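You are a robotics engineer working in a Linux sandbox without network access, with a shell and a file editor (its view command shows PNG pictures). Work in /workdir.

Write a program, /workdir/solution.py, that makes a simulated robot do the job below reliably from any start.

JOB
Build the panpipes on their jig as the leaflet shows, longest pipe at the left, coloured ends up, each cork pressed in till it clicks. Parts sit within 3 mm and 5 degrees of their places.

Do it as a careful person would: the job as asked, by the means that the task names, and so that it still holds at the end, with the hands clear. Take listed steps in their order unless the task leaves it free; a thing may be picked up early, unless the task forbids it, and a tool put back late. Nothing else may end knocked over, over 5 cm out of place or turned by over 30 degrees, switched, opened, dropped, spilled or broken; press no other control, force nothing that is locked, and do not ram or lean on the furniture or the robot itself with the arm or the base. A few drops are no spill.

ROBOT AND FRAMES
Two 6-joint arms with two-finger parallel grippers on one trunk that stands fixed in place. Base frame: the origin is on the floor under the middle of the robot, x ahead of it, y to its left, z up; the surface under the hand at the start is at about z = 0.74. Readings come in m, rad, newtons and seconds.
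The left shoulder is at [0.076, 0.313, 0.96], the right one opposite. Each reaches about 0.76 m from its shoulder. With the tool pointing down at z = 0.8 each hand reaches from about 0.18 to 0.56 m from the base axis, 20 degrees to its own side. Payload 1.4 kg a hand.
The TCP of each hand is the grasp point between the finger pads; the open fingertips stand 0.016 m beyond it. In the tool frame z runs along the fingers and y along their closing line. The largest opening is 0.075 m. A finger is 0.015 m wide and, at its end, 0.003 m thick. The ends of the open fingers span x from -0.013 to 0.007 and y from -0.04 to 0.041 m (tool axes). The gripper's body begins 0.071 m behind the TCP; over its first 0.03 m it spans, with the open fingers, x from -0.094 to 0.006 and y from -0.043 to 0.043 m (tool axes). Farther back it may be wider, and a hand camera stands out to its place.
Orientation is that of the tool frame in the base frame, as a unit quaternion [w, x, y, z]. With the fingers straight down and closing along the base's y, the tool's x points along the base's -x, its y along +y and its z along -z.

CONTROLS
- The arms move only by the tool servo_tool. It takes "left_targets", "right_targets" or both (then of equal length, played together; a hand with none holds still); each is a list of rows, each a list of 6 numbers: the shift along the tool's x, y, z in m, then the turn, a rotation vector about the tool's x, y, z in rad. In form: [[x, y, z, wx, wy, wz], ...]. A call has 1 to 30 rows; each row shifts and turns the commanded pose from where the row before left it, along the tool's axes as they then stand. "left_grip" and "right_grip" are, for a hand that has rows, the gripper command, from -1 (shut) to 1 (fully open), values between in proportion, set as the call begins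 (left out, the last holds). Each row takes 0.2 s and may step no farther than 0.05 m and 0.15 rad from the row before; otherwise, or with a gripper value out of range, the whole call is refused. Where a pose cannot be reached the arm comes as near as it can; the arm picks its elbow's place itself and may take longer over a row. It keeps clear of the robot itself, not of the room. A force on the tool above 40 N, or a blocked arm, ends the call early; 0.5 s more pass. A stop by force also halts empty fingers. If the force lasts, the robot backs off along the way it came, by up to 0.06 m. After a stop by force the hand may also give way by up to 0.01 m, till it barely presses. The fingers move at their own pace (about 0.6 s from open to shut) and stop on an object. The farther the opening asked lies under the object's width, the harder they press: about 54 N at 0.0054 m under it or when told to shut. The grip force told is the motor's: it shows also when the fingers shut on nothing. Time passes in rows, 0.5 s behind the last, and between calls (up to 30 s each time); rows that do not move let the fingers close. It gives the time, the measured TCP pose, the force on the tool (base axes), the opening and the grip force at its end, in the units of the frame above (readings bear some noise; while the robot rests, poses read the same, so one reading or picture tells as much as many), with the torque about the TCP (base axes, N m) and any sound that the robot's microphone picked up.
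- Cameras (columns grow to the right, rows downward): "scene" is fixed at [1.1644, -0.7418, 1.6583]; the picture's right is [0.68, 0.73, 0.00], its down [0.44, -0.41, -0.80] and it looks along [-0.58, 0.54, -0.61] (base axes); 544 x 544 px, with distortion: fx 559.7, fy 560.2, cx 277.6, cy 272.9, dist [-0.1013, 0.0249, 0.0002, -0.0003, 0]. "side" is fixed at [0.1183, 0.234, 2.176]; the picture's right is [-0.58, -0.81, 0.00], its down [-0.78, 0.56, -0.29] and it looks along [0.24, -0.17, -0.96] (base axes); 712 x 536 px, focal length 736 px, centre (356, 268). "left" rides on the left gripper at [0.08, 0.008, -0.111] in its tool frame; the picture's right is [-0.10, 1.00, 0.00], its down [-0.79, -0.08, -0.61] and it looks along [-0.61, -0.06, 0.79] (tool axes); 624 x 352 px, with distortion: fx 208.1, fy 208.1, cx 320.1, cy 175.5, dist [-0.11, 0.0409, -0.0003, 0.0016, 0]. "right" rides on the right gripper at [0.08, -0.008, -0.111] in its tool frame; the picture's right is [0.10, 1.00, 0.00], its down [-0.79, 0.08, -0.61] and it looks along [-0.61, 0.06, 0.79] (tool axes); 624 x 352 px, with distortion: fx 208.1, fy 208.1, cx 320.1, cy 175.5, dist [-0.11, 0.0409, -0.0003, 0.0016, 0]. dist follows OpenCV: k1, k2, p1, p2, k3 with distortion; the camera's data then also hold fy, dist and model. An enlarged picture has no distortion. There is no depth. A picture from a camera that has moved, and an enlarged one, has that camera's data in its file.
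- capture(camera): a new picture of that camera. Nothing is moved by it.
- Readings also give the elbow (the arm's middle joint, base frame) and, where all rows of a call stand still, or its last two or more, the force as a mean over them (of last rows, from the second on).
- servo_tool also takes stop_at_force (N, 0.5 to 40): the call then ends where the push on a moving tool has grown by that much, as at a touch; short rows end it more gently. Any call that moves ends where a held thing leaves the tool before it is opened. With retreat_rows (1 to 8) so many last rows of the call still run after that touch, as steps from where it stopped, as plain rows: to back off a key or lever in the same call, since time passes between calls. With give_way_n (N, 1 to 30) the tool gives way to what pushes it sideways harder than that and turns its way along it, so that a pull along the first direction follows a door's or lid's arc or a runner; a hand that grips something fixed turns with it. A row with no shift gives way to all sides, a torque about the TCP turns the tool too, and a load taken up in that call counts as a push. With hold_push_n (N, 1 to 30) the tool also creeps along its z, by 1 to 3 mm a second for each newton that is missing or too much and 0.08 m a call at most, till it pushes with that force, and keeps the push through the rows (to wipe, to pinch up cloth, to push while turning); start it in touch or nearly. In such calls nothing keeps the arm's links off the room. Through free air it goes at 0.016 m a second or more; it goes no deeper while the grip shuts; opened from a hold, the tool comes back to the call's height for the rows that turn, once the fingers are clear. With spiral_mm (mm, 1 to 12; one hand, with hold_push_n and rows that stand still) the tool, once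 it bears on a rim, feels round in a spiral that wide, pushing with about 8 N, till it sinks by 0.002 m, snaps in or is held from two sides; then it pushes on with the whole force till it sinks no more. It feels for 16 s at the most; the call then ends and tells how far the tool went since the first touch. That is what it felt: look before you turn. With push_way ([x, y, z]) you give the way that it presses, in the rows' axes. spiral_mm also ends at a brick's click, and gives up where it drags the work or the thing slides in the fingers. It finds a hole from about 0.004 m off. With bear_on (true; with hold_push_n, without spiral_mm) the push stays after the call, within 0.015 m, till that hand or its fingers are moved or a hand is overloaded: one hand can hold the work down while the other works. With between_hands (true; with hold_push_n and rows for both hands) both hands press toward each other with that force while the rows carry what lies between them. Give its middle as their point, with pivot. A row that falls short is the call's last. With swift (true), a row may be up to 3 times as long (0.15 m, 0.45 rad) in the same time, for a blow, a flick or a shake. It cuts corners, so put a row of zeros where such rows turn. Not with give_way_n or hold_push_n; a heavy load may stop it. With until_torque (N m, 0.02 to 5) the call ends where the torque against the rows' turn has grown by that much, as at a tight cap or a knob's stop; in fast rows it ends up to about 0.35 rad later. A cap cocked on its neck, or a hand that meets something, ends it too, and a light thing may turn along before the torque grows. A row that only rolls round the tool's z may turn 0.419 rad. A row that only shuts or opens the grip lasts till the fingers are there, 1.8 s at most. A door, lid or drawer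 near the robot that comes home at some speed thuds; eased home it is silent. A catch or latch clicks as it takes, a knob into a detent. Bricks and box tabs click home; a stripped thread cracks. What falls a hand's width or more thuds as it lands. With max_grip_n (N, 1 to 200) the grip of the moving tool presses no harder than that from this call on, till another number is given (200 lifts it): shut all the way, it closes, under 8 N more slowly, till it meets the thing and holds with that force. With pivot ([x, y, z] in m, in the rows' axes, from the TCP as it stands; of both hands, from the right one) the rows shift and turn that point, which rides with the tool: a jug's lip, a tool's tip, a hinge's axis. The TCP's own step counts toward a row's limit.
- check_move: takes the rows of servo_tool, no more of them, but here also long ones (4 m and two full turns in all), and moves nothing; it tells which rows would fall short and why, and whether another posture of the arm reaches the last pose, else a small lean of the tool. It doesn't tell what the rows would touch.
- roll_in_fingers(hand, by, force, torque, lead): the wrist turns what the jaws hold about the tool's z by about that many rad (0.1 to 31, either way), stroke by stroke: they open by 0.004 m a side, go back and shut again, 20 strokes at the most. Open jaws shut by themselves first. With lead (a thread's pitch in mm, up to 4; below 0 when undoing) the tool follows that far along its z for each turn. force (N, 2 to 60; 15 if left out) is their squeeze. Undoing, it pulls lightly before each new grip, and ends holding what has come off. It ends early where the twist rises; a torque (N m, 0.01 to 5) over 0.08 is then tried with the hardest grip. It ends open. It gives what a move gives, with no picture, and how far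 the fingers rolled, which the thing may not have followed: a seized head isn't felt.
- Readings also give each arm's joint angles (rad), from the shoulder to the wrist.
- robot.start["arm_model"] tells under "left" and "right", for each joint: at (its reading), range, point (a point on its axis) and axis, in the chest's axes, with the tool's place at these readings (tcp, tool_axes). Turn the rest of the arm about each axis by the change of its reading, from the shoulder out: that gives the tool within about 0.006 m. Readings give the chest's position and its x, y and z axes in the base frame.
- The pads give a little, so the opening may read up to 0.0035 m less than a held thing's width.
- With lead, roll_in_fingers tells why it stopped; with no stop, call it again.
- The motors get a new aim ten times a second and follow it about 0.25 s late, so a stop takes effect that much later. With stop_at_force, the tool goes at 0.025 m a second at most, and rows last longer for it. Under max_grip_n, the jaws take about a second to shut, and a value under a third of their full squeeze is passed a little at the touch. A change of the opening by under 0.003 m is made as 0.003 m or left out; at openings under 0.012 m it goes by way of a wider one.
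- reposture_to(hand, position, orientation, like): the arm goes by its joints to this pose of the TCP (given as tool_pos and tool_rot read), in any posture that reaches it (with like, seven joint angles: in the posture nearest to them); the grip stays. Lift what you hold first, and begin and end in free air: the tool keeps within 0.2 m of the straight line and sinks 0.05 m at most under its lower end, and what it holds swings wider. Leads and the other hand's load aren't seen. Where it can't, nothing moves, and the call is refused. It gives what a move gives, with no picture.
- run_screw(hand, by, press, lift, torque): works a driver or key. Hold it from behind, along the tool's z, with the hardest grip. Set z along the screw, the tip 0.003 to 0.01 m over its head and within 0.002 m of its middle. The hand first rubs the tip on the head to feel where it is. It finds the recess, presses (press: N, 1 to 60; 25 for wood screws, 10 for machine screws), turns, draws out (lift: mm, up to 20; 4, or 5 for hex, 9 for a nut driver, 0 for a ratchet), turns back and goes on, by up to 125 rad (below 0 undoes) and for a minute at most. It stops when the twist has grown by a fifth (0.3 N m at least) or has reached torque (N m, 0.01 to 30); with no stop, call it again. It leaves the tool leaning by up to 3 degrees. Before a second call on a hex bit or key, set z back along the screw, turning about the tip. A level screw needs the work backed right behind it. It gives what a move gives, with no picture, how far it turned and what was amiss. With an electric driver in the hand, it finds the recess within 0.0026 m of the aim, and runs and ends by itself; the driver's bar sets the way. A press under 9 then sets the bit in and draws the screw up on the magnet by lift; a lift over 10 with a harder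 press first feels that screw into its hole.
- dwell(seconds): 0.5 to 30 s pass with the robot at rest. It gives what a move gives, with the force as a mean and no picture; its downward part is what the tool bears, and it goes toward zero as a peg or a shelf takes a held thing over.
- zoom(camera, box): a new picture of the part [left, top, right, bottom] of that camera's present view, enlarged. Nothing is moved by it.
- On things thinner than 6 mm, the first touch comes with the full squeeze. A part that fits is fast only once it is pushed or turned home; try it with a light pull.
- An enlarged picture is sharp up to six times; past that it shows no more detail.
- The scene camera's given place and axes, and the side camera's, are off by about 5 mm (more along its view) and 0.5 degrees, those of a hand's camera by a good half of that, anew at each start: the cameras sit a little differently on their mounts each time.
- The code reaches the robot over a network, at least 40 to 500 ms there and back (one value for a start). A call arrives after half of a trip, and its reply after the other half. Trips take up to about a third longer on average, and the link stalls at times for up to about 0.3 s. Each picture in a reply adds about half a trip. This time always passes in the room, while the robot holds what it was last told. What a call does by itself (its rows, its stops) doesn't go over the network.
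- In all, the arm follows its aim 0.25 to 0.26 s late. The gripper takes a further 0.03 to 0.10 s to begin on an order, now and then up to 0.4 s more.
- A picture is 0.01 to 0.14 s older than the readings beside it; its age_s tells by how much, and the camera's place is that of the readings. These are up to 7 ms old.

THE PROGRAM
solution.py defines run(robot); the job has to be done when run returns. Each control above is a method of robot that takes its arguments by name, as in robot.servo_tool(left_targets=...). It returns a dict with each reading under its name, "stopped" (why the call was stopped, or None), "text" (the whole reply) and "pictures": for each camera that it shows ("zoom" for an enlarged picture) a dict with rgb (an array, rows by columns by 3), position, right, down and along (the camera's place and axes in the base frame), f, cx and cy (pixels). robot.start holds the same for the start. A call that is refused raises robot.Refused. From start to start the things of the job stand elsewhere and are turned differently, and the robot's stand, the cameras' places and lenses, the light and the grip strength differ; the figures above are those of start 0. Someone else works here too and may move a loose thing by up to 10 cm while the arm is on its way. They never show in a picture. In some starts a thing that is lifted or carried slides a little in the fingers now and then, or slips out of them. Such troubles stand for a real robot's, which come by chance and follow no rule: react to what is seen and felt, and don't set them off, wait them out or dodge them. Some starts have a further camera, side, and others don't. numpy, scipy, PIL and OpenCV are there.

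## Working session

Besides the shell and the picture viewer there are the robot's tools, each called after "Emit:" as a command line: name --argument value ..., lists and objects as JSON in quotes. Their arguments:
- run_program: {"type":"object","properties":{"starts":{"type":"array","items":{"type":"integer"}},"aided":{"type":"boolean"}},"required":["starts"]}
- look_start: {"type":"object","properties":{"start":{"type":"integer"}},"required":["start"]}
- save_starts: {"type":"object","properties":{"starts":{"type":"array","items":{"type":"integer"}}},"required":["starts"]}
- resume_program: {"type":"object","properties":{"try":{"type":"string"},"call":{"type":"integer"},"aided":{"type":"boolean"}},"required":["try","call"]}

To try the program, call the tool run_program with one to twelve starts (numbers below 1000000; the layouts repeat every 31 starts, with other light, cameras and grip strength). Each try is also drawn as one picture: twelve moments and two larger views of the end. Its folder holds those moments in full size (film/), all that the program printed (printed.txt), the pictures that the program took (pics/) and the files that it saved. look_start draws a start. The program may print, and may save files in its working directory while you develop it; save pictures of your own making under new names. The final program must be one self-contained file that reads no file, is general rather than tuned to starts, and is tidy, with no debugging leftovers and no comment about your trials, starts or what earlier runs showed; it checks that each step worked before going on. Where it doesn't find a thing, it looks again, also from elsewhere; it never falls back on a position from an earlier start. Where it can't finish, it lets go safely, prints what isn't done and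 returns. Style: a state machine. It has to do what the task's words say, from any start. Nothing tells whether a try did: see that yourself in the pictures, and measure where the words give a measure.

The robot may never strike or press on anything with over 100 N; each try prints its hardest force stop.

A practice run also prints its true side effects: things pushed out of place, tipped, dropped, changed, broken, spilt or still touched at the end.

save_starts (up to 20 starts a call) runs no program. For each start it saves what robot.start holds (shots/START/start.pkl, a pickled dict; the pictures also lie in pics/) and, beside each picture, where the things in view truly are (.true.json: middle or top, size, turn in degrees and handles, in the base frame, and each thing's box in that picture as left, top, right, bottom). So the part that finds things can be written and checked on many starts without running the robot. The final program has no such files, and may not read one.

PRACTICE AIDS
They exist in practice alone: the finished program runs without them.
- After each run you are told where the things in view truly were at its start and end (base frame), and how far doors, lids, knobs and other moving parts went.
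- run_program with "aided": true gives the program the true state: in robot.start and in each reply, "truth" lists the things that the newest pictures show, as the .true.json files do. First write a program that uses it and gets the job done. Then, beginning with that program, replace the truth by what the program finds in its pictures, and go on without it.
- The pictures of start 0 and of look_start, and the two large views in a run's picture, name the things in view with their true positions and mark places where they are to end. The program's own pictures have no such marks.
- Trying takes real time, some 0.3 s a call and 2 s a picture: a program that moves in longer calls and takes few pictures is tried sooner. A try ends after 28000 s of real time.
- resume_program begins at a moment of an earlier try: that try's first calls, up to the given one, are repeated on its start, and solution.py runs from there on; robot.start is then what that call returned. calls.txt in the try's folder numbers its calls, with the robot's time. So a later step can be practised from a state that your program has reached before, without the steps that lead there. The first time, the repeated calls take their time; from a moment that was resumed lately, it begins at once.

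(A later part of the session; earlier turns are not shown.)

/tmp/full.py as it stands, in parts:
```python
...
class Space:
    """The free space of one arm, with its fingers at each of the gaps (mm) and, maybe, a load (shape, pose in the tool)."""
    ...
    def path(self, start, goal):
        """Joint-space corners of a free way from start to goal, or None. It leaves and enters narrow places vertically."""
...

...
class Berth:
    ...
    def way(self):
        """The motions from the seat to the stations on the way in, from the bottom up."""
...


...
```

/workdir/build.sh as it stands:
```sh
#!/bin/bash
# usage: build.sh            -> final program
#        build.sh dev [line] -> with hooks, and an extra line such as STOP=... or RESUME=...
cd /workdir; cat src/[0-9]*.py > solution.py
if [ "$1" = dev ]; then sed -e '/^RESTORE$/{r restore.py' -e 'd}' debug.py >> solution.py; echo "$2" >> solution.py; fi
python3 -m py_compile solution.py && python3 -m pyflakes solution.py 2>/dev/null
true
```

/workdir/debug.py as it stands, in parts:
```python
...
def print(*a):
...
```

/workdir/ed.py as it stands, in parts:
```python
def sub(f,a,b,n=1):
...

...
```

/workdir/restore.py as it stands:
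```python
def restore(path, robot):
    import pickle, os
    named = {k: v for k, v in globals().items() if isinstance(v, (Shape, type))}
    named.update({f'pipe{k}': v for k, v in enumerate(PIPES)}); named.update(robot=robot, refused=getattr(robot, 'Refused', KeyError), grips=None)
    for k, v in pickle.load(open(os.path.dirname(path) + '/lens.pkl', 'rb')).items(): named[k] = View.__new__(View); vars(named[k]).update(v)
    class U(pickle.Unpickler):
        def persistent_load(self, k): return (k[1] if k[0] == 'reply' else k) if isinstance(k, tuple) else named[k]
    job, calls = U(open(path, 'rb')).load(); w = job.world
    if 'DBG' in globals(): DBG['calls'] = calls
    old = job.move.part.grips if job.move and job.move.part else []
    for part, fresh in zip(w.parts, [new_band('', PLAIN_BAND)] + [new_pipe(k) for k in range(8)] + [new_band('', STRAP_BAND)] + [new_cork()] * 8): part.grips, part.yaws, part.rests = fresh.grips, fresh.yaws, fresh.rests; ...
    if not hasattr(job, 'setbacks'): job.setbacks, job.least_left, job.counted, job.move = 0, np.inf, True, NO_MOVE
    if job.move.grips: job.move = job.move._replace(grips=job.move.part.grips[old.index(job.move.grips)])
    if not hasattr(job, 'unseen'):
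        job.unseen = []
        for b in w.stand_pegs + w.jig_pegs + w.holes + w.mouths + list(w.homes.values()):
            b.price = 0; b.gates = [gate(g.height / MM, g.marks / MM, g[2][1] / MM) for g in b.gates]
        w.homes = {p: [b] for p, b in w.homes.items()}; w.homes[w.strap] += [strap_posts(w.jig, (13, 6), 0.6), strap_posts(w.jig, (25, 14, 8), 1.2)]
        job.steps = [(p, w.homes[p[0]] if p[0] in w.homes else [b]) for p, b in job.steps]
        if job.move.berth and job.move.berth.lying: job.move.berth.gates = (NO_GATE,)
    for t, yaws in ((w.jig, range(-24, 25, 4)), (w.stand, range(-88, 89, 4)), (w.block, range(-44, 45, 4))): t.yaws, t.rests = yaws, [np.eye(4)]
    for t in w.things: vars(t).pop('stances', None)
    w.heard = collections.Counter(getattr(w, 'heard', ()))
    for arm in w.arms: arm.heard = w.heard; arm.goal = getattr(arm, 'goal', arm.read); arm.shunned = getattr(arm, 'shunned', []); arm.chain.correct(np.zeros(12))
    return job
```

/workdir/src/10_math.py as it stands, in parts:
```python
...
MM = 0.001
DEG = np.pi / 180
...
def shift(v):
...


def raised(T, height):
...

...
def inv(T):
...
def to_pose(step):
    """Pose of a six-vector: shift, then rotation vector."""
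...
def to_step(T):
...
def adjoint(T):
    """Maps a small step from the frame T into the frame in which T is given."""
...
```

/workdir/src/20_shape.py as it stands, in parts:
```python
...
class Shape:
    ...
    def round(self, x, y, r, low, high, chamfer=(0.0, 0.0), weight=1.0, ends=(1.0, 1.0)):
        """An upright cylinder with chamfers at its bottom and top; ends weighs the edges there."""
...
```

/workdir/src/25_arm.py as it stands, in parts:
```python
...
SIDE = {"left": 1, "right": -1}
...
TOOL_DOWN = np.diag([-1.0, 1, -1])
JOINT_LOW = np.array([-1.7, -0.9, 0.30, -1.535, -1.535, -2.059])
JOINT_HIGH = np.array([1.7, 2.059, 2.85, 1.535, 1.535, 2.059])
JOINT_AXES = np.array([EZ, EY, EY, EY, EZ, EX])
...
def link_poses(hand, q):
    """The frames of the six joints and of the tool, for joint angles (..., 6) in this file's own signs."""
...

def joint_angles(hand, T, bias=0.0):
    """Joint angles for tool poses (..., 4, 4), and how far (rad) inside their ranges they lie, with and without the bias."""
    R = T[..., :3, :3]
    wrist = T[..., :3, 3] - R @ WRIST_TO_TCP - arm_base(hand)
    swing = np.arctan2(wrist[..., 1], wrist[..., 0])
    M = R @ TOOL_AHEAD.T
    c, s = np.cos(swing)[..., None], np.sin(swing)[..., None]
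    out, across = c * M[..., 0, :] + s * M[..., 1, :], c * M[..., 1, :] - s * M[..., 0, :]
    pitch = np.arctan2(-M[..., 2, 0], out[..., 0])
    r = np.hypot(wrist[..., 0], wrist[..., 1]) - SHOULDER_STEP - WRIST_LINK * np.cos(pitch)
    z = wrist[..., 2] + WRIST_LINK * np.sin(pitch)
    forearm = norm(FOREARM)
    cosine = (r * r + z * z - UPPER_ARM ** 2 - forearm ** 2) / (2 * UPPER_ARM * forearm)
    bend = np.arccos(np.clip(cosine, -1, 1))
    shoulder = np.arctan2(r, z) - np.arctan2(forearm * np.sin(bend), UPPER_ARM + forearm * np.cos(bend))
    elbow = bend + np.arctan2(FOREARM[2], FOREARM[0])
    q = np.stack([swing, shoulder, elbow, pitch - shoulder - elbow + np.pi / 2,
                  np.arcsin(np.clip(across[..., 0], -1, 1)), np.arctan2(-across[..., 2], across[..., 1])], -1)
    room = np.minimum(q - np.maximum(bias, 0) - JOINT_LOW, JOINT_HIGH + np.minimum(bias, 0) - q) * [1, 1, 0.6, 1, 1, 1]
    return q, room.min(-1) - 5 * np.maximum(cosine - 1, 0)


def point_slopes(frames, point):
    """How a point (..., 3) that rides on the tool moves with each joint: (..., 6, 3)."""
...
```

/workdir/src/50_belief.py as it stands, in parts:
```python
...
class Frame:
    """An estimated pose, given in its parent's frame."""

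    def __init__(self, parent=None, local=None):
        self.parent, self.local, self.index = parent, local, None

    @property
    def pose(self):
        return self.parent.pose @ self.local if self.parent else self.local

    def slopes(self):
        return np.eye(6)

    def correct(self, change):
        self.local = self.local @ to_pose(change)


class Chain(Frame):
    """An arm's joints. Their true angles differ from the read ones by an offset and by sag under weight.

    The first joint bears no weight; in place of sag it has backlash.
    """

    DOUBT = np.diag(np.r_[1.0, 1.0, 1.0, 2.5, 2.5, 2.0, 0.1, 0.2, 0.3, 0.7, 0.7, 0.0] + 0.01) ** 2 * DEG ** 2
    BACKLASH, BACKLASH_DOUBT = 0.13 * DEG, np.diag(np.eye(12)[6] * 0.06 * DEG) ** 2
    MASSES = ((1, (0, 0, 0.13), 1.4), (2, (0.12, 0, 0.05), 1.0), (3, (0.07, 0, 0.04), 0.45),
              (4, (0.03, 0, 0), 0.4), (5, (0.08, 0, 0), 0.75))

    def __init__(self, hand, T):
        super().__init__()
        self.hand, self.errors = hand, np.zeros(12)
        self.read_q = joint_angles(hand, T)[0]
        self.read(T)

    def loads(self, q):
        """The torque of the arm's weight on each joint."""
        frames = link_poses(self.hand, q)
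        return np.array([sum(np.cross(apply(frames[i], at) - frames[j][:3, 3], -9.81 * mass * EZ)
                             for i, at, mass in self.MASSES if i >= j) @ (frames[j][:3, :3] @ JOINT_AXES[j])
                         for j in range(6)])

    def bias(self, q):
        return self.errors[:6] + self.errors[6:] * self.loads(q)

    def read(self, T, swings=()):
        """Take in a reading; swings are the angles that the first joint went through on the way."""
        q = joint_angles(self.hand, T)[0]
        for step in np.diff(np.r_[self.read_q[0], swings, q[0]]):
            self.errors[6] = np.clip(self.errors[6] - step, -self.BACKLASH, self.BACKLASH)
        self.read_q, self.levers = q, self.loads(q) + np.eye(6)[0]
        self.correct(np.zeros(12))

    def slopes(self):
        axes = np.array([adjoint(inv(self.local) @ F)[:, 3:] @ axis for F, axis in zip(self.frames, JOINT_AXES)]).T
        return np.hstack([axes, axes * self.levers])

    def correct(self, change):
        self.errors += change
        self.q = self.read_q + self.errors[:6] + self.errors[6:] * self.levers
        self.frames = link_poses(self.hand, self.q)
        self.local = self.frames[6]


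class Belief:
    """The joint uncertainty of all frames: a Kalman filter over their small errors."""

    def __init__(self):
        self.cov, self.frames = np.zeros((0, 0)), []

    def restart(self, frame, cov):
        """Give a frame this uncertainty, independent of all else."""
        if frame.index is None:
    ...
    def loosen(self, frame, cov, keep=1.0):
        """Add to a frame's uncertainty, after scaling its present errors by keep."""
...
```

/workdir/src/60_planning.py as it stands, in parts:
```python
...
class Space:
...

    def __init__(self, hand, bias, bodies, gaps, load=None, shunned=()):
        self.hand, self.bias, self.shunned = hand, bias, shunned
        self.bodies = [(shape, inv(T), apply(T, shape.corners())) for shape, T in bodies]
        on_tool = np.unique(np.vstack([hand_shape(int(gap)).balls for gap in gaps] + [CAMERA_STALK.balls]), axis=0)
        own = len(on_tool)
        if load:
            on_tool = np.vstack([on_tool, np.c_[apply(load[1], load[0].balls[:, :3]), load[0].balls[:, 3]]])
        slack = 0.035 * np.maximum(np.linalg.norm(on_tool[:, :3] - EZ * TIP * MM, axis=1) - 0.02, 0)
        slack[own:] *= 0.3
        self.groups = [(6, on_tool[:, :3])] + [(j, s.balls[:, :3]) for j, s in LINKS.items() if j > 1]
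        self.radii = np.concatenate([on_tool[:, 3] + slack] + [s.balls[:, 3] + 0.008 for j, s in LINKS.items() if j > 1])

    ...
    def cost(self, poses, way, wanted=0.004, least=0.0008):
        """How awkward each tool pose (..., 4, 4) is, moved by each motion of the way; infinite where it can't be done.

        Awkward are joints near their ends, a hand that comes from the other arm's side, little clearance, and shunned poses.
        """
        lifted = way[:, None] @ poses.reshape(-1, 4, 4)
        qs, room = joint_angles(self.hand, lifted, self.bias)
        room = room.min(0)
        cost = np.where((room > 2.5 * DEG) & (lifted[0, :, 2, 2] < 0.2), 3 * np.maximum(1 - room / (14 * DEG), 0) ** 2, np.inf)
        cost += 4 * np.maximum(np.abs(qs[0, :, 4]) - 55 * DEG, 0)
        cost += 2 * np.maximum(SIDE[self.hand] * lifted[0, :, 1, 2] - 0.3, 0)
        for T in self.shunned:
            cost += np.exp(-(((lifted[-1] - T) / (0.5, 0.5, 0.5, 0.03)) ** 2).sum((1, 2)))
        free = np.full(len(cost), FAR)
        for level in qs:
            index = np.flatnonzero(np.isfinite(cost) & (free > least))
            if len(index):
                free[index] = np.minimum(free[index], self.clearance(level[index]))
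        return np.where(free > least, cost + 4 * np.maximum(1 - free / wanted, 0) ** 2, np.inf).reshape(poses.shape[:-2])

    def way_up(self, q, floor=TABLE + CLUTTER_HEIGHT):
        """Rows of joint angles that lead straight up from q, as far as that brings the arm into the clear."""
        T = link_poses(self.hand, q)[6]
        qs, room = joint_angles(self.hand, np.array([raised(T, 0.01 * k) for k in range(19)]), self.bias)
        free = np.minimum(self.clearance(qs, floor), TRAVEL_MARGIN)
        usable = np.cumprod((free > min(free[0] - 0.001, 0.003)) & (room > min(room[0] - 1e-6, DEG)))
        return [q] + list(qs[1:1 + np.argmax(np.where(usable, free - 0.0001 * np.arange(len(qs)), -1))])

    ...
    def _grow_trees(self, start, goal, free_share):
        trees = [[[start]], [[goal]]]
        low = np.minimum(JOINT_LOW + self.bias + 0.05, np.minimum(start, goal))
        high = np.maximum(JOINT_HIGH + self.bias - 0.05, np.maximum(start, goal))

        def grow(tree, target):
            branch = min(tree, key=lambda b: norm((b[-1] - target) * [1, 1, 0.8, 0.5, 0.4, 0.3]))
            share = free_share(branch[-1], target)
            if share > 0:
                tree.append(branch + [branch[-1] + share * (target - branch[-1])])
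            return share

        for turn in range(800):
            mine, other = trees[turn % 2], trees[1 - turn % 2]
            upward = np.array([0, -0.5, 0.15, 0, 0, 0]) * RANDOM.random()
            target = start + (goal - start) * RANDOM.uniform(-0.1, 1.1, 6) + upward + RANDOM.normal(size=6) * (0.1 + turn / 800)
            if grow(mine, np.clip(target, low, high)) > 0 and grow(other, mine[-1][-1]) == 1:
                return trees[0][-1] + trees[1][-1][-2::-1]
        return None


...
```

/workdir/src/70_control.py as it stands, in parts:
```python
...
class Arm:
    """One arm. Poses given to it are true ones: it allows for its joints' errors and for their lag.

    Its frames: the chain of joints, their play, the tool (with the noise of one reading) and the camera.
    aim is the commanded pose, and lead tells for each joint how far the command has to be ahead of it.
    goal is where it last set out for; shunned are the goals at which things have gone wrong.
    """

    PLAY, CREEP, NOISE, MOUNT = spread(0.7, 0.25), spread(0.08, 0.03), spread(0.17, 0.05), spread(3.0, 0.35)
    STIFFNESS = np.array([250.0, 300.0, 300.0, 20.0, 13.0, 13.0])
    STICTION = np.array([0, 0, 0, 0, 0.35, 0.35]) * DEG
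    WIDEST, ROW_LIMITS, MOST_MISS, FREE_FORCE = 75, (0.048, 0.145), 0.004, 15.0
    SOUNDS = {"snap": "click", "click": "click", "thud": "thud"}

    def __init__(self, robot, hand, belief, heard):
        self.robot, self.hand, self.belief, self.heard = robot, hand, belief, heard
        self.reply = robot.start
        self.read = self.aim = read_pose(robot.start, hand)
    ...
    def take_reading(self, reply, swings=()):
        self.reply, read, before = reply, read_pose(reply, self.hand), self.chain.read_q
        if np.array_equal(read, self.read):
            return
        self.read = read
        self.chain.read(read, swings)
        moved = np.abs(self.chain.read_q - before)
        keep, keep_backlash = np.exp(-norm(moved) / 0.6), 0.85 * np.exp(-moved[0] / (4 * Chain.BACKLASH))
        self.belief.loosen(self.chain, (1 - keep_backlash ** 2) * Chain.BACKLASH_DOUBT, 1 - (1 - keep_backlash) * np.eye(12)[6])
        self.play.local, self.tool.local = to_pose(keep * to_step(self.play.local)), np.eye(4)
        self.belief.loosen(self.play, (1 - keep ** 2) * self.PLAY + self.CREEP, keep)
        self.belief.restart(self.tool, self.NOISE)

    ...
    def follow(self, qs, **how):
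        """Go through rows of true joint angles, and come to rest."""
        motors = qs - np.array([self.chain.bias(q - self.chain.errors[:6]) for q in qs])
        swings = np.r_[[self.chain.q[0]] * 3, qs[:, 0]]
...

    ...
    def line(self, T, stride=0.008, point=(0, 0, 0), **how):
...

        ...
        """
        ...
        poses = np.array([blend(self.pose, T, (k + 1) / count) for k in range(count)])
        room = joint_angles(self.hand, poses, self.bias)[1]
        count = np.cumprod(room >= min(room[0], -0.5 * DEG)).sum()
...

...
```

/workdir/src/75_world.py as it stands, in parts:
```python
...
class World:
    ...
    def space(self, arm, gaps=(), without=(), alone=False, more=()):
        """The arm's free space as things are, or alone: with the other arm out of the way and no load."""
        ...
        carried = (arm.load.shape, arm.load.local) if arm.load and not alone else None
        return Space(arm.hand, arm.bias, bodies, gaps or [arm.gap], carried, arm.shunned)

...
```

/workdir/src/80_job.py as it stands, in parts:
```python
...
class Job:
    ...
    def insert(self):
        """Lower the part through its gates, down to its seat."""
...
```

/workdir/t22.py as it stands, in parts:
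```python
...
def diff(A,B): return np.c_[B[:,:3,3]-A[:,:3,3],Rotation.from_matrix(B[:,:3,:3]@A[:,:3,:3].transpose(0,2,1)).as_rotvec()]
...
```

```bash
cd /workdir && cat ed.py && sed -n '/^def apply/,/^$/p;/^def spins/,/^$/p;/^def pose/,/^$/p' src/10_math.py && python3 - <<'E'
from ed import *
sub(25,'''def joint_angles(hand, T, bias=0.0):
    """Joint angles for tool poses (..., 4, 4), and how far (rad) inside their ranges they lie, with and without the bias."""''',
'''def joint_angles(hand, T, offsets=0.0):
    """Joint angles, less their offsets, for tool poses (..., 4, 4); and how far (rad) inside their ranges they lie."""''')
sub(25,'''np.arctan2(-across[..., 2], across[..., 1])], -1)
    room = np.minimum(q - np.maximum(bias, 0) - JOINT_LOW, JOINT_HIGH + np.minimum(bias, 0) - q) * [1, 1, 0.6, 1, 1, 1]''',
'''np.arctan2(-across[..., 2], across[..., 1])], -1) - offsets
    room = np.minimum(q - JOINT_LOW, JOINT_HIGH - q) * [1, 1, 0.6, 1, 1, 1]''')
s=open('src/50_belief.py').read()
a,b=s.index('class Chain(Frame):'),s.index('class Belief:')
s=s[:a]+'''class Chain(Frame):
    """An arm's joints, whose true angles differ from the read ones.

    Its errors are each joint's offset, each joint's sag under weight (the first bears none, and has backlash instead),
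    and a small motion of the whole work space. That motion also makes up for the joints' errors at one place, the datum.
    It is brought about by the joints, and falls short where it would take more than MOST_AMENDS of one of them.
    """

    UNITS = np.repeat((DEG, MM, DEG), (12, 3, 3))
    DOUBT = np.diag(UNITS * (0.7, 0.8, 0.7, 3.2, 2.0, 2.5, 0.11, 0.04, 0.06, 0.2, 0.25, 0.01, 1.6, 1.3, 1.4, 0.25, 0.35, 0.15)) ** 2
    BACKLASH, IS_BACKLASH, MOST_AMENDS = 0.13 * DEG, np.eye(18)[6], 0.15
    MASSES = ((1, (0, 0, 0.13), 1.4), (2, (0.12, 0, 0.05), 1.0), (3, (0.07, 0, 0.04), 0.45),
              (4, (0.03, 0, 0), 0.4), (5, (0.08, 0, 0), 0.75))

    def __init__(self, hand, T):
        super().__init__()
        self.hand, self.datum = hand, np.array([0.38, 0.3 * SIDE[hand], 0.92])
        self.errors = self.UNITS * np.r_[np.zeros(6), 0, 0.04, 0, 0.2, 0.35, 0, np.zeros(3), 0.25 * SIDE[hand], -0.55, 0]
        frames = link_poses(hand, joint_angles(hand, pose(TOOL_DOWN, self.datum))[0])
        self.to_motion = np.eye(18)[12:]
        self.to_motion[:3, :12] = -point_slopes(frames, self.datum).T @ np.c_[np.eye(6), np.diag(self.loads(frames))]
        self.read_q = joint_angles(hand, T)[0]
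        self.read(T)

    def loads(self, frames):
        """The torque of the arm's weight on each joint."""
        return sum(-9.81 * mass * point_slopes(frames, (frames[j] @ shift(at))[..., :3, 3])[..., 2] * (np.arange(6) <= j)
                   for j, at, mass in self.MASSES)

    def amends(self, frames):
        """The changes of the joints that move the work space, and how they depend on the errors."""
        axes = np.stack([F[..., :3, :3] @ axis for F, axis in zip(frames, JOINT_AXES)], -2)
        slopes = np.linalg.pinv(np.concatenate([point_slopes(frames, self.datum), axes], -1)).swapaxes(-1, -2) @ self.to_motion
        change = slopes @ self.errors
        leading = np.take_along_axis(slopes, np.abs(change).argmax(-1)[..., None, None], -2)
        most = leading @ self.errors
        share = self.MOST_AMENDS / np.maximum(np.abs(most), self.MOST_AMENDS)
        fixed = np.divide(change, most, out=np.zeros_like(change), where=share < 1)[..., None] * leading
        return share * change, share[..., None] * (slopes - fixed)

    def readings_for(self, qs):
        """What the joints read at rows of true angles, but for the backlash."""
        readings = qs + self.read_q - self.q
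        for _ in range(4):
            frames = link_poses(self.hand, np.clip(readings, JOINT_LOW, JOINT_HIGH))
            readings = qs - self.errors[:6] - self.errors[6:12] * self.loads(frames) - self.amends(frames)[0]
        return readings

    def reach(self, poses):
        """The true angles for tool poses, and about how far inside their ranges both they and their readings lie."""
        back = shift(self.datum) @ to_pose(-self.to_motion @ self.errors) @ shift(-self.datum)
        qs, room = joint_angles(self.hand, poses)
        return qs, np.minimum(room, joint_angles(self.hand, back @ poses, self.errors[:6])[1])

    def read(self, T, swings=()):
        """Take in a reading; swings are the angles that the first joint went through on the way."""
        q = joint_angles(self.hand, T)[0]
        for step in np.diff(np.r_[self.read_q[0], swings, q[0]]):
            self.errors[6] = np.clip(self.errors[6] - step, -self.BACKLASH, self.BACKLASH)
        self.read_q, self.read_frames = q, link_poses(self.hand, q)
        self.levers = np.c_[np.eye(6), np.diag(self.loads(self.read_frames) + np.eye(6)[0]), np.zeros((6, 6))]
        self.correct(np.zeros(18))

    def slopes(self):
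        axes = np.array([adjoint(inv(self.local) @ F)[:, 3:] @ axis for F, axis in zip(self.frames, JOINT_AXES)]).T
        return axes @ (self.levers + self.amends(self.read_frames)[1])

    def correct(self, change):
        self.errors += change
        self.q = self.read_q + self.levers @ self.errors + self.amends(self.read_frames)[0]
        self.frames = link_poses(self.hand, self.q)
        self.local = self.frames[6]


'''+s[b:]
open('src/50_belief.py','w').write(s)
sub(60,'''    def __init__(self, hand, bias, bodies, gaps, load=None, shunned=()):
        self.hand, self.bias, self.shunned = hand, bias, shunned''','''    def __init__(self, chain, bodies, gaps, load=None, shunned=()):
        self.hand, self.reach, self.shunned = chain.hand, chain.reach, shunned''')
sub(60,'joint_angles(self.hand, lifted, self.bias)','self.reach(lifted)')
sub(60,'joint_angles(self.hand, np.array([raised(T, 0.01 * k) for k in range(19)]), self.bias)','self.reach(np.array([raised(T, 0.01 * k) for k in range(19)]))')
sub(60,'JOINT_LOW + self.bias + 0.05','JOINT_LOW + 0.12')
sub(60,'JOINT_HIGH + self.bias - 0.05','JOINT_HIGH - 0.12')
sub(70,'''    @property
    def bias(self):
        return self.chain.q - self.chain.read_q

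''','')
sub(70,'''        self.belief.loosen(self.chain, (1 - keep_backlash ** 2) * Chain.BACKLASH_DOUBT, 1 - (1 - keep_backlash) * np.eye(12)[6])''',
'''        self.belief.loosen(self.chain, (1 - keep_backlash ** 2) * self.SLOP, 1 - (1 - keep_backlash) * Chain.IS_BACKLASH)''')
sub(70,'''    STIFFNESS =''','''    SLOP = np.diag(Chain.IS_BACKLASH * 0.06 * DEG) ** 2
    STIFFNESS =''')
sub(70,'''qs - np.array([self.chain.bias(q - self.chain.errors[:6]) for q in qs])''','self.chain.readings_for(qs)')
sub(70,'joint_angles(self.hand, poses, self.bias)[1]','self.chain.reach(poses)[1]')
sub(75,'Space(arm.hand, arm.bias, bodies','Space(arm.chain, bodies')
E
sed -i 's/arm.chain.correct(np.zeros(12))/arm.chain.correct(0 * arm.chain.errors)/' restore.py; grep -n "bias" src/*.py; ./build.sh dev
cat > /tmp/e.py <<'E'
import sys,time; sys.path.insert(0,'/workdir')
import glob
exec(''.join(open(f).read() for f in sorted(glob.glob('src/[0-5]*.py'))))
np.set_printoptions(precision=2,suppress=True,linewidth=200)
rng=np.random.default_rng(1)
for q in ([32,55,33,68,53,-66],[24,20,122,-17,38,-23],[31,66,20.5,76,50,105],[0,0,90,0,88,0]):
    q=np.array(q)*DEG; c=Chain('right',link_poses('right',q)[6]); c.correct(np.r_[0,0,0,6.5*DEG,np.zeros(14)])
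    T0=c.local; S=c.slopes(); N=[]
    for k in range(18):
        c.correct(np.eye(18)[k]*1e-6); N.append(to_step(inv(T0)@c.local)/1e-6); c.correct(-np.eye(18)[k]*1e-6)
    print('slope err',np.abs(np.array(N).T-S).max().round(5),'loads',c.loads(c.read_frames),'bias',(c.q-c.read_q)/DEG,'dp',(c.local-link_poses('right',q)[6])[:3,3]/MM,'room',c.reach(c.local)[1]/DEG)
    far=Chain('right',link_poses('right',np.array([0,0,1.6,1,0,0]))[6]); far.correct(c.errors-far.errors); t=time.time()
    m=far.readings_for(np.array([c.q]*30))[0]; print('   inverse err',(m-q)/DEG,(c.readings_for(c.q[None])[0]-q)/DEG,f'{time.time()-t:.3f}s')
t=time.time(); [c.correct(np.zeros(18)) for _ in range(100)]; print((time.time()-t)*10,'ms per correct')
E
python3 /tmp/e.py
```

```text
def sub(f,a,b,n=1):
    import glob
    f=glob.glob(f'/workdir/src/{f}*')[0] if str(f).isdigit() else '/workdir/'+f
    s=open(f).read(); assert a in s,(f,a); open(f,'w').write(s.replace(a,b,n))

def between(n,a,b,new):
    import glob
    f=glob.glob(f'/workdir/src/{n}_*.py')[0]; s=open(f).read(); assert s.count(a)==1,(a,s.count(a)); i=s.index(a); j=s.index(b,i+1) if b else len(s)
    open(f,'w').write(s[:i]+new+s[j:])
def pose(R=np.eye(3), p=(0, 0, 0)):
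    T = np.eye(4)
    T[:3, :3], T[:3, 3] = R, p
    return T

def spins(axis, angles):
    """Poses (..., 4, 4) that turn about one axis by each of the angles."""
    K, angles = np.zeros((4, 4)), np.asarray(angles, float)[..., None, None]
    K[:3, :3] = np.cross(np.eye(3), axis)
    return np.eye(4) + np.sin(angles) * K + (1 - np.cos(angles)) * (K @ K)

def apply(T, points):
    """Points moved by a pose; with a stack of poses, one set of points for each."""
    if T.ndim > 2:
        return points @ np.swapaxes(T[..., :3, :3], -1, -2) + T[..., None, :3, 3]
    return np.asarray(points, float) @ T[:3, :3].T + T[:3, 3]

slope err 5e-05 loads [ 0.   12.75  5.77  0.8  -0.52  0.  ] bias [-0.45  5.15 -8.59 11.14 -0.14 -0.79] dp [-12.09 -13.02 -13.13] room 4.330139531467903
   inverse err [-0.  0.  0. -0.  0. -0.] [ 0. -0.  0. -0. -0.  0.] 0.012s
slope err 1e-05 loads [ 0.    8.63  5.72  1.49 -0.25  0.  ] bias [-1.64  5.28 -6.3   8.78  0.99 -1.66] dp [  9.1   -8.81 -24.19] room 24.58274351688527
   inverse err [-0. -0. -0.  0.  0. -0.] [ 0. -0.  0.  0. -0.  0.] 0.011s
slope err 4e-05 loads [ 0.   13.36  5.57  0.65 -0.52  0.  ] bias [-0.15  4.86 -8.59 11.05 -0.19 -0.24] dp [-11.93  -9.03 -11.72] room -0.9436780220267152
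   inverse err [-0.  0.  0.  0.  0. -0.] [ 0. -0.  0. -0.  0.  0.] 0.011s
slope err 4e-05 loads [0.   6.19 6.19 1.17 0.   0.  ] bias [ 0.27  5.78 -6.81 14.62 -0.27 -7.16] dp [ 18.28   1.46 -15.6 ] room -0.06613098863033368
   inverse err [-0.    0.01 -0.07  0.27  0.   -0.21] [-0.    0.01 -0.07  0.27  0.   -0.2 ] 0.011s
0.4274415969848633 ms per correct
```

```bash
cd /workdir && ls && ls runs | tail -5 && ./build.sh dev && wc -l solution.py && cat build.sh
```

```text
__pycache__
ba.py
build.sh
camdata.py
camfit.py
camreg.py
debug.py
dev.py
drophook.py
e1.py
e2.py
ed.py
jigm.py
kin.py
kinfit.py
lag.py
mem1.py
mont.py
objm.py
old
ortho.py
ov.py
pics
plantest.py
probe.txt
ps.txt
pt_a.txt
pt_b.txt
restore.py
retries.py
runs
scenes.py
seg.sh
shots
solution.py
src
start0
t.py
t1.py
t10.py
t11.py
t12.py
t13.py
t14.py
t15.py
t16.py
t17.py
t18.py
t19.py
t2.py
t20.py
t21.py
t22.py
t3.py
t4.py
t5.py
t6.py
t7.py
t8.py
t9.py
v
042_start120
042_start121
042_start122
042_start123
042_start138
2460 solution.py
#!/bin/bash
# usage: build.sh            -> final program
#        build.sh dev [line] -> with hooks, and an extra line such as STOP=... or RESUME=...
cd /workdir; cat src/[0-9]*.py > solution.py
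if [ "$1" = dev ]; then sed -e '/^RESTORE$/{r restore.py' -e 'd}' debug.py >> solution.py; echo "$2" >> solution.py; fi
python3 -m py_compile solution.py && python3 -m pyflakes solution.py 2>/dev/null
true
```

```bash
cd /workdir && cat src/50_belief*
```

```text
# ---------------------------------------------------------------- what is believed about the world

class Frame:
    """An estimated pose, given in its parent's frame."""

    def __init__(self, parent=None, local=None):
        self.parent, self.local, self.index = parent, local, None

    @property
    def pose(self):
        return self.parent.pose @ self.local if self.parent else self.local

    def slopes(self):
        return np.eye(6)

    def correct(self, change):
        self.local = self.local @ to_pose(change)


class Chain(Frame):
    """An arm's joints, whose true angles differ from the read ones.

    Its errors are each joint's offset, each joint's sag under weight (the first bears none, and has backlash instead),
    and a small motion of the whole work space. That motion also makes up for the joints' errors at one place, the datum.
    It is brought about by the joints, and falls short where it would take more than MOST_AMENDS of one of them.
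    """

    UNITS = np.repeat((DEG, MM, DEG), (12, 3, 3))
    DOUBT = np.diag(UNITS * (0.7, 0.8, 0.7, 3.2, 2.0, 2.5, 0.11, 0.04, 0.06, 0.2, 0.25, 0.01, 1.6, 1.3, 1.4, 0.25, 0.35, 0.15)) ** 2
    BACKLASH, IS_BACKLASH, MOST_AMENDS = 0.13 * DEG, np.eye(18)[6], 0.15
    MASSES = ((1, (0, 0, 0.13), 1.4), (2, (0.12, 0, 0.05), 1.0), (3, (0.07, 0, 0.04), 0.45),
              (4, (0.03, 0, 0), 0.4), (5, (0.08, 0, 0), 0.75))

    def __init__(self, hand, T):
        super().__init__()
        self.hand, self.datum = hand, np.array([0.38, 0.3 * SIDE[hand], 0.92])
        self.errors = self.UNITS * np.r_[np.zeros(6), 0, 0.04, 0, 0.2, 0.35, 0, np.zeros(3), 0.25 * SIDE[hand], -0.55, 0]
        frames = link_poses(hand, joint_angles(hand, pose(TOOL_DOWN, self.datum))[0])
        self.to_motion = np.eye(18)[12:]
        self.to_motion[:3, :12] = -point_slopes(frames, self.datum).T @ np.c_[np.eye(6), np.diag(self.loads(frames))]
        self.read_q = joint_angles(hand, T)[0]
        self.read(T)

    def loads(self, frames):
        """The torque of the arm's weight on each joint."""
        return sum(-9.81 * mass * point_slopes(frames, (frames[j] @ shift(at))[..., :3, 3])[..., 2] * (np.arange(6) <= j)
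                   for j, at, mass in self.MASSES)

    def amends(self, frames):
        """The changes of the joints that move the work space, and how they depend on the errors."""
        axes = np.stack([F[..., :3, :3] @ axis for F, axis in zip(frames, JOINT_AXES)], -2)
        slopes = np.linalg.pinv(np.concatenate([point_slopes(frames, self.datum), axes], -1)).swapaxes(-1, -2) @ self.to_motion
        change = slopes @ self.errors
        leading = np.take_along_axis(slopes, np.abs(change).argmax(-1)[..., None, None], -2)
        most = leading @ self.errors
        share = self.MOST_AMENDS / np.maximum(np.abs(most), self.MOST_AMENDS)
        fixed = np.divide(change, most, out=np.zeros_like(change), where=share < 1)[..., None] * leading
        return share * change, share[..., None] * (slopes - fixed)

    def readings_for(self, qs):
        """What the joints read at rows of true angles, but for the backlash."""
        readings = qs + self.read_q - self.q
        for _ in range(4):
            frames = link_poses(self.hand, np.clip(readings, JOINT_LOW, JOINT_HIGH))
            readings = qs - self.errors[:6] - self.errors[6:12] * self.loads(frames) - self.amends(frames)[0]
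        return readings

    def reach(self, poses):
        """The true angles for tool poses, and about how far inside their ranges both they and their readings lie."""
        back = shift(self.datum) @ to_pose(-self.to_motion @ self.errors) @ shift(-self.datum)
        qs, room = joint_angles(self.hand, poses)
        return qs, np.minimum(room, joint_angles(self.hand, back @ poses, self.errors[:6])[1])

    def read(self, T, swings=()):
        """Take in a reading; swings are the angles that the first joint went through on the way."""
        q = joint_angles(self.hand, T)[0]
        for step in np.diff(np.r_[self.read_q[0], swings, q[0]]):
            self.errors[6] = np.clip(self.errors[6] - step, -self.BACKLASH, self.BACKLASH)
        self.read_q, self.read_frames = q, link_poses(self.hand, q)
        self.levers = np.c_[np.eye(6), np.diag(self.loads(self.read_frames) + np.eye(6)[0]), np.zeros((6, 6))]
        self.correct(np.zeros(18))

    def slopes(self):
        axes = np.array([adjoint(inv(self.local) @ F)[:, 3:] @ axis for F, axis in zip(self.frames, JOINT_AXES)]).T
        return axes @ (self.levers + self.amends(self.read_frames)[1])

    def correct(self, change):
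        self.errors += change
        self.q = self.read_q + self.levers @ self.errors + self.amends(self.read_frames)[0]
        self.frames = link_poses(self.hand, self.q)
        self.local = self.frames[6]


class Belief:
    """The joint uncertainty of all frames: a Kalman filter over their small errors."""

    def __init__(self):
        self.cov, self.frames = np.zeros((0, 0)), []

    def restart(self, frame, cov):
        """Give a frame this uncertainty, independent of all else."""
        if frame.index is None:
            frame.index = slice(len(self.cov), len(self.cov) + len(cov))
            self.cov = np.pad(self.cov, (0, len(cov)))
            self.frames.append(frame)
        self.loosen(frame, cov, keep=0.0)

    def loosen(self, frame, cov, keep=1.0):
        """Add to a frame's uncertainty, after scaling its present errors by keep."""
        self.cov[frame.index] *= np.reshape(keep, (-1, 1))
        self.cov[:, frame.index] *= keep
        self.cov[frame.index, frame.index] += cov

    def slopes(self, frame):
        result, carry = np.zeros((6, len(self.cov))), np.eye(6)
        while frame:
            result[:, frame.index] += carry @ frame.slopes()
            carry, frame = carry @ adjoint(inv(frame.local)), frame.parent
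        return result

    def relation(self, frame, other):
        """How one frame's pose, as seen from another, depends on the errors; and its covariance."""
        slopes = self.slopes(frame) - adjoint(inv(frame.pose) @ other.pose) @ self.slopes(other)
        return slopes, slopes @ self.cov @ slopes.T

    def absorb(self, slopes, before, step, after):
        """Take in that a relation has moved by step, and that its covariance has shrunk from before to after."""
        gain = self.cov @ slopes.T @ np.linalg.inv(before)
        change = gain @ step
        self.cov -= gain @ (before - after) @ gain.T
        self.cov = (self.cov + self.cov.T) / 2
        for frame in self.frames:
            if frame.local is not None:
                frame.correct(change[frame.index])


class Thing(Frame):
    """Something on the table, which is known while it has a local pose.

    It is looked for on a grid of this step, at the yaws (degrees), in the first of its rests; once lost, in all of them.
    """

    def __init__(self, name, shape, yaws, rests=(np.eye(4),), step=0.005):
        super().__init__()
        self.name, self.shape, self.yaws, self.rests, self.step = name, shape, yaws, rests, step
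        self.berth, self.last_seen = None, None

    def correct(self, change):
        super().correct(change * self.shape.freedoms)

    def stances(self):
        """Lists of the poses in which to look for it, one list for each rest."""
        rests = self.rests[:1] if self.last_seen is None else self.rests
        return [[flat_pose(0, 0, TABLE, yaw * DEG) @ rest for yaw in self.yaws] for rest in rests]

    @property
    def known(self):
        return self.local is not None and (not isinstance(self.parent, Thing) or self.parent.known)

    @property
    def middle(self):
        return apply(self.pose, (self.shape.low + self.shape.high) / 2)

    def corners(self):
        return apply(self.pose, self.shape.corners())
```

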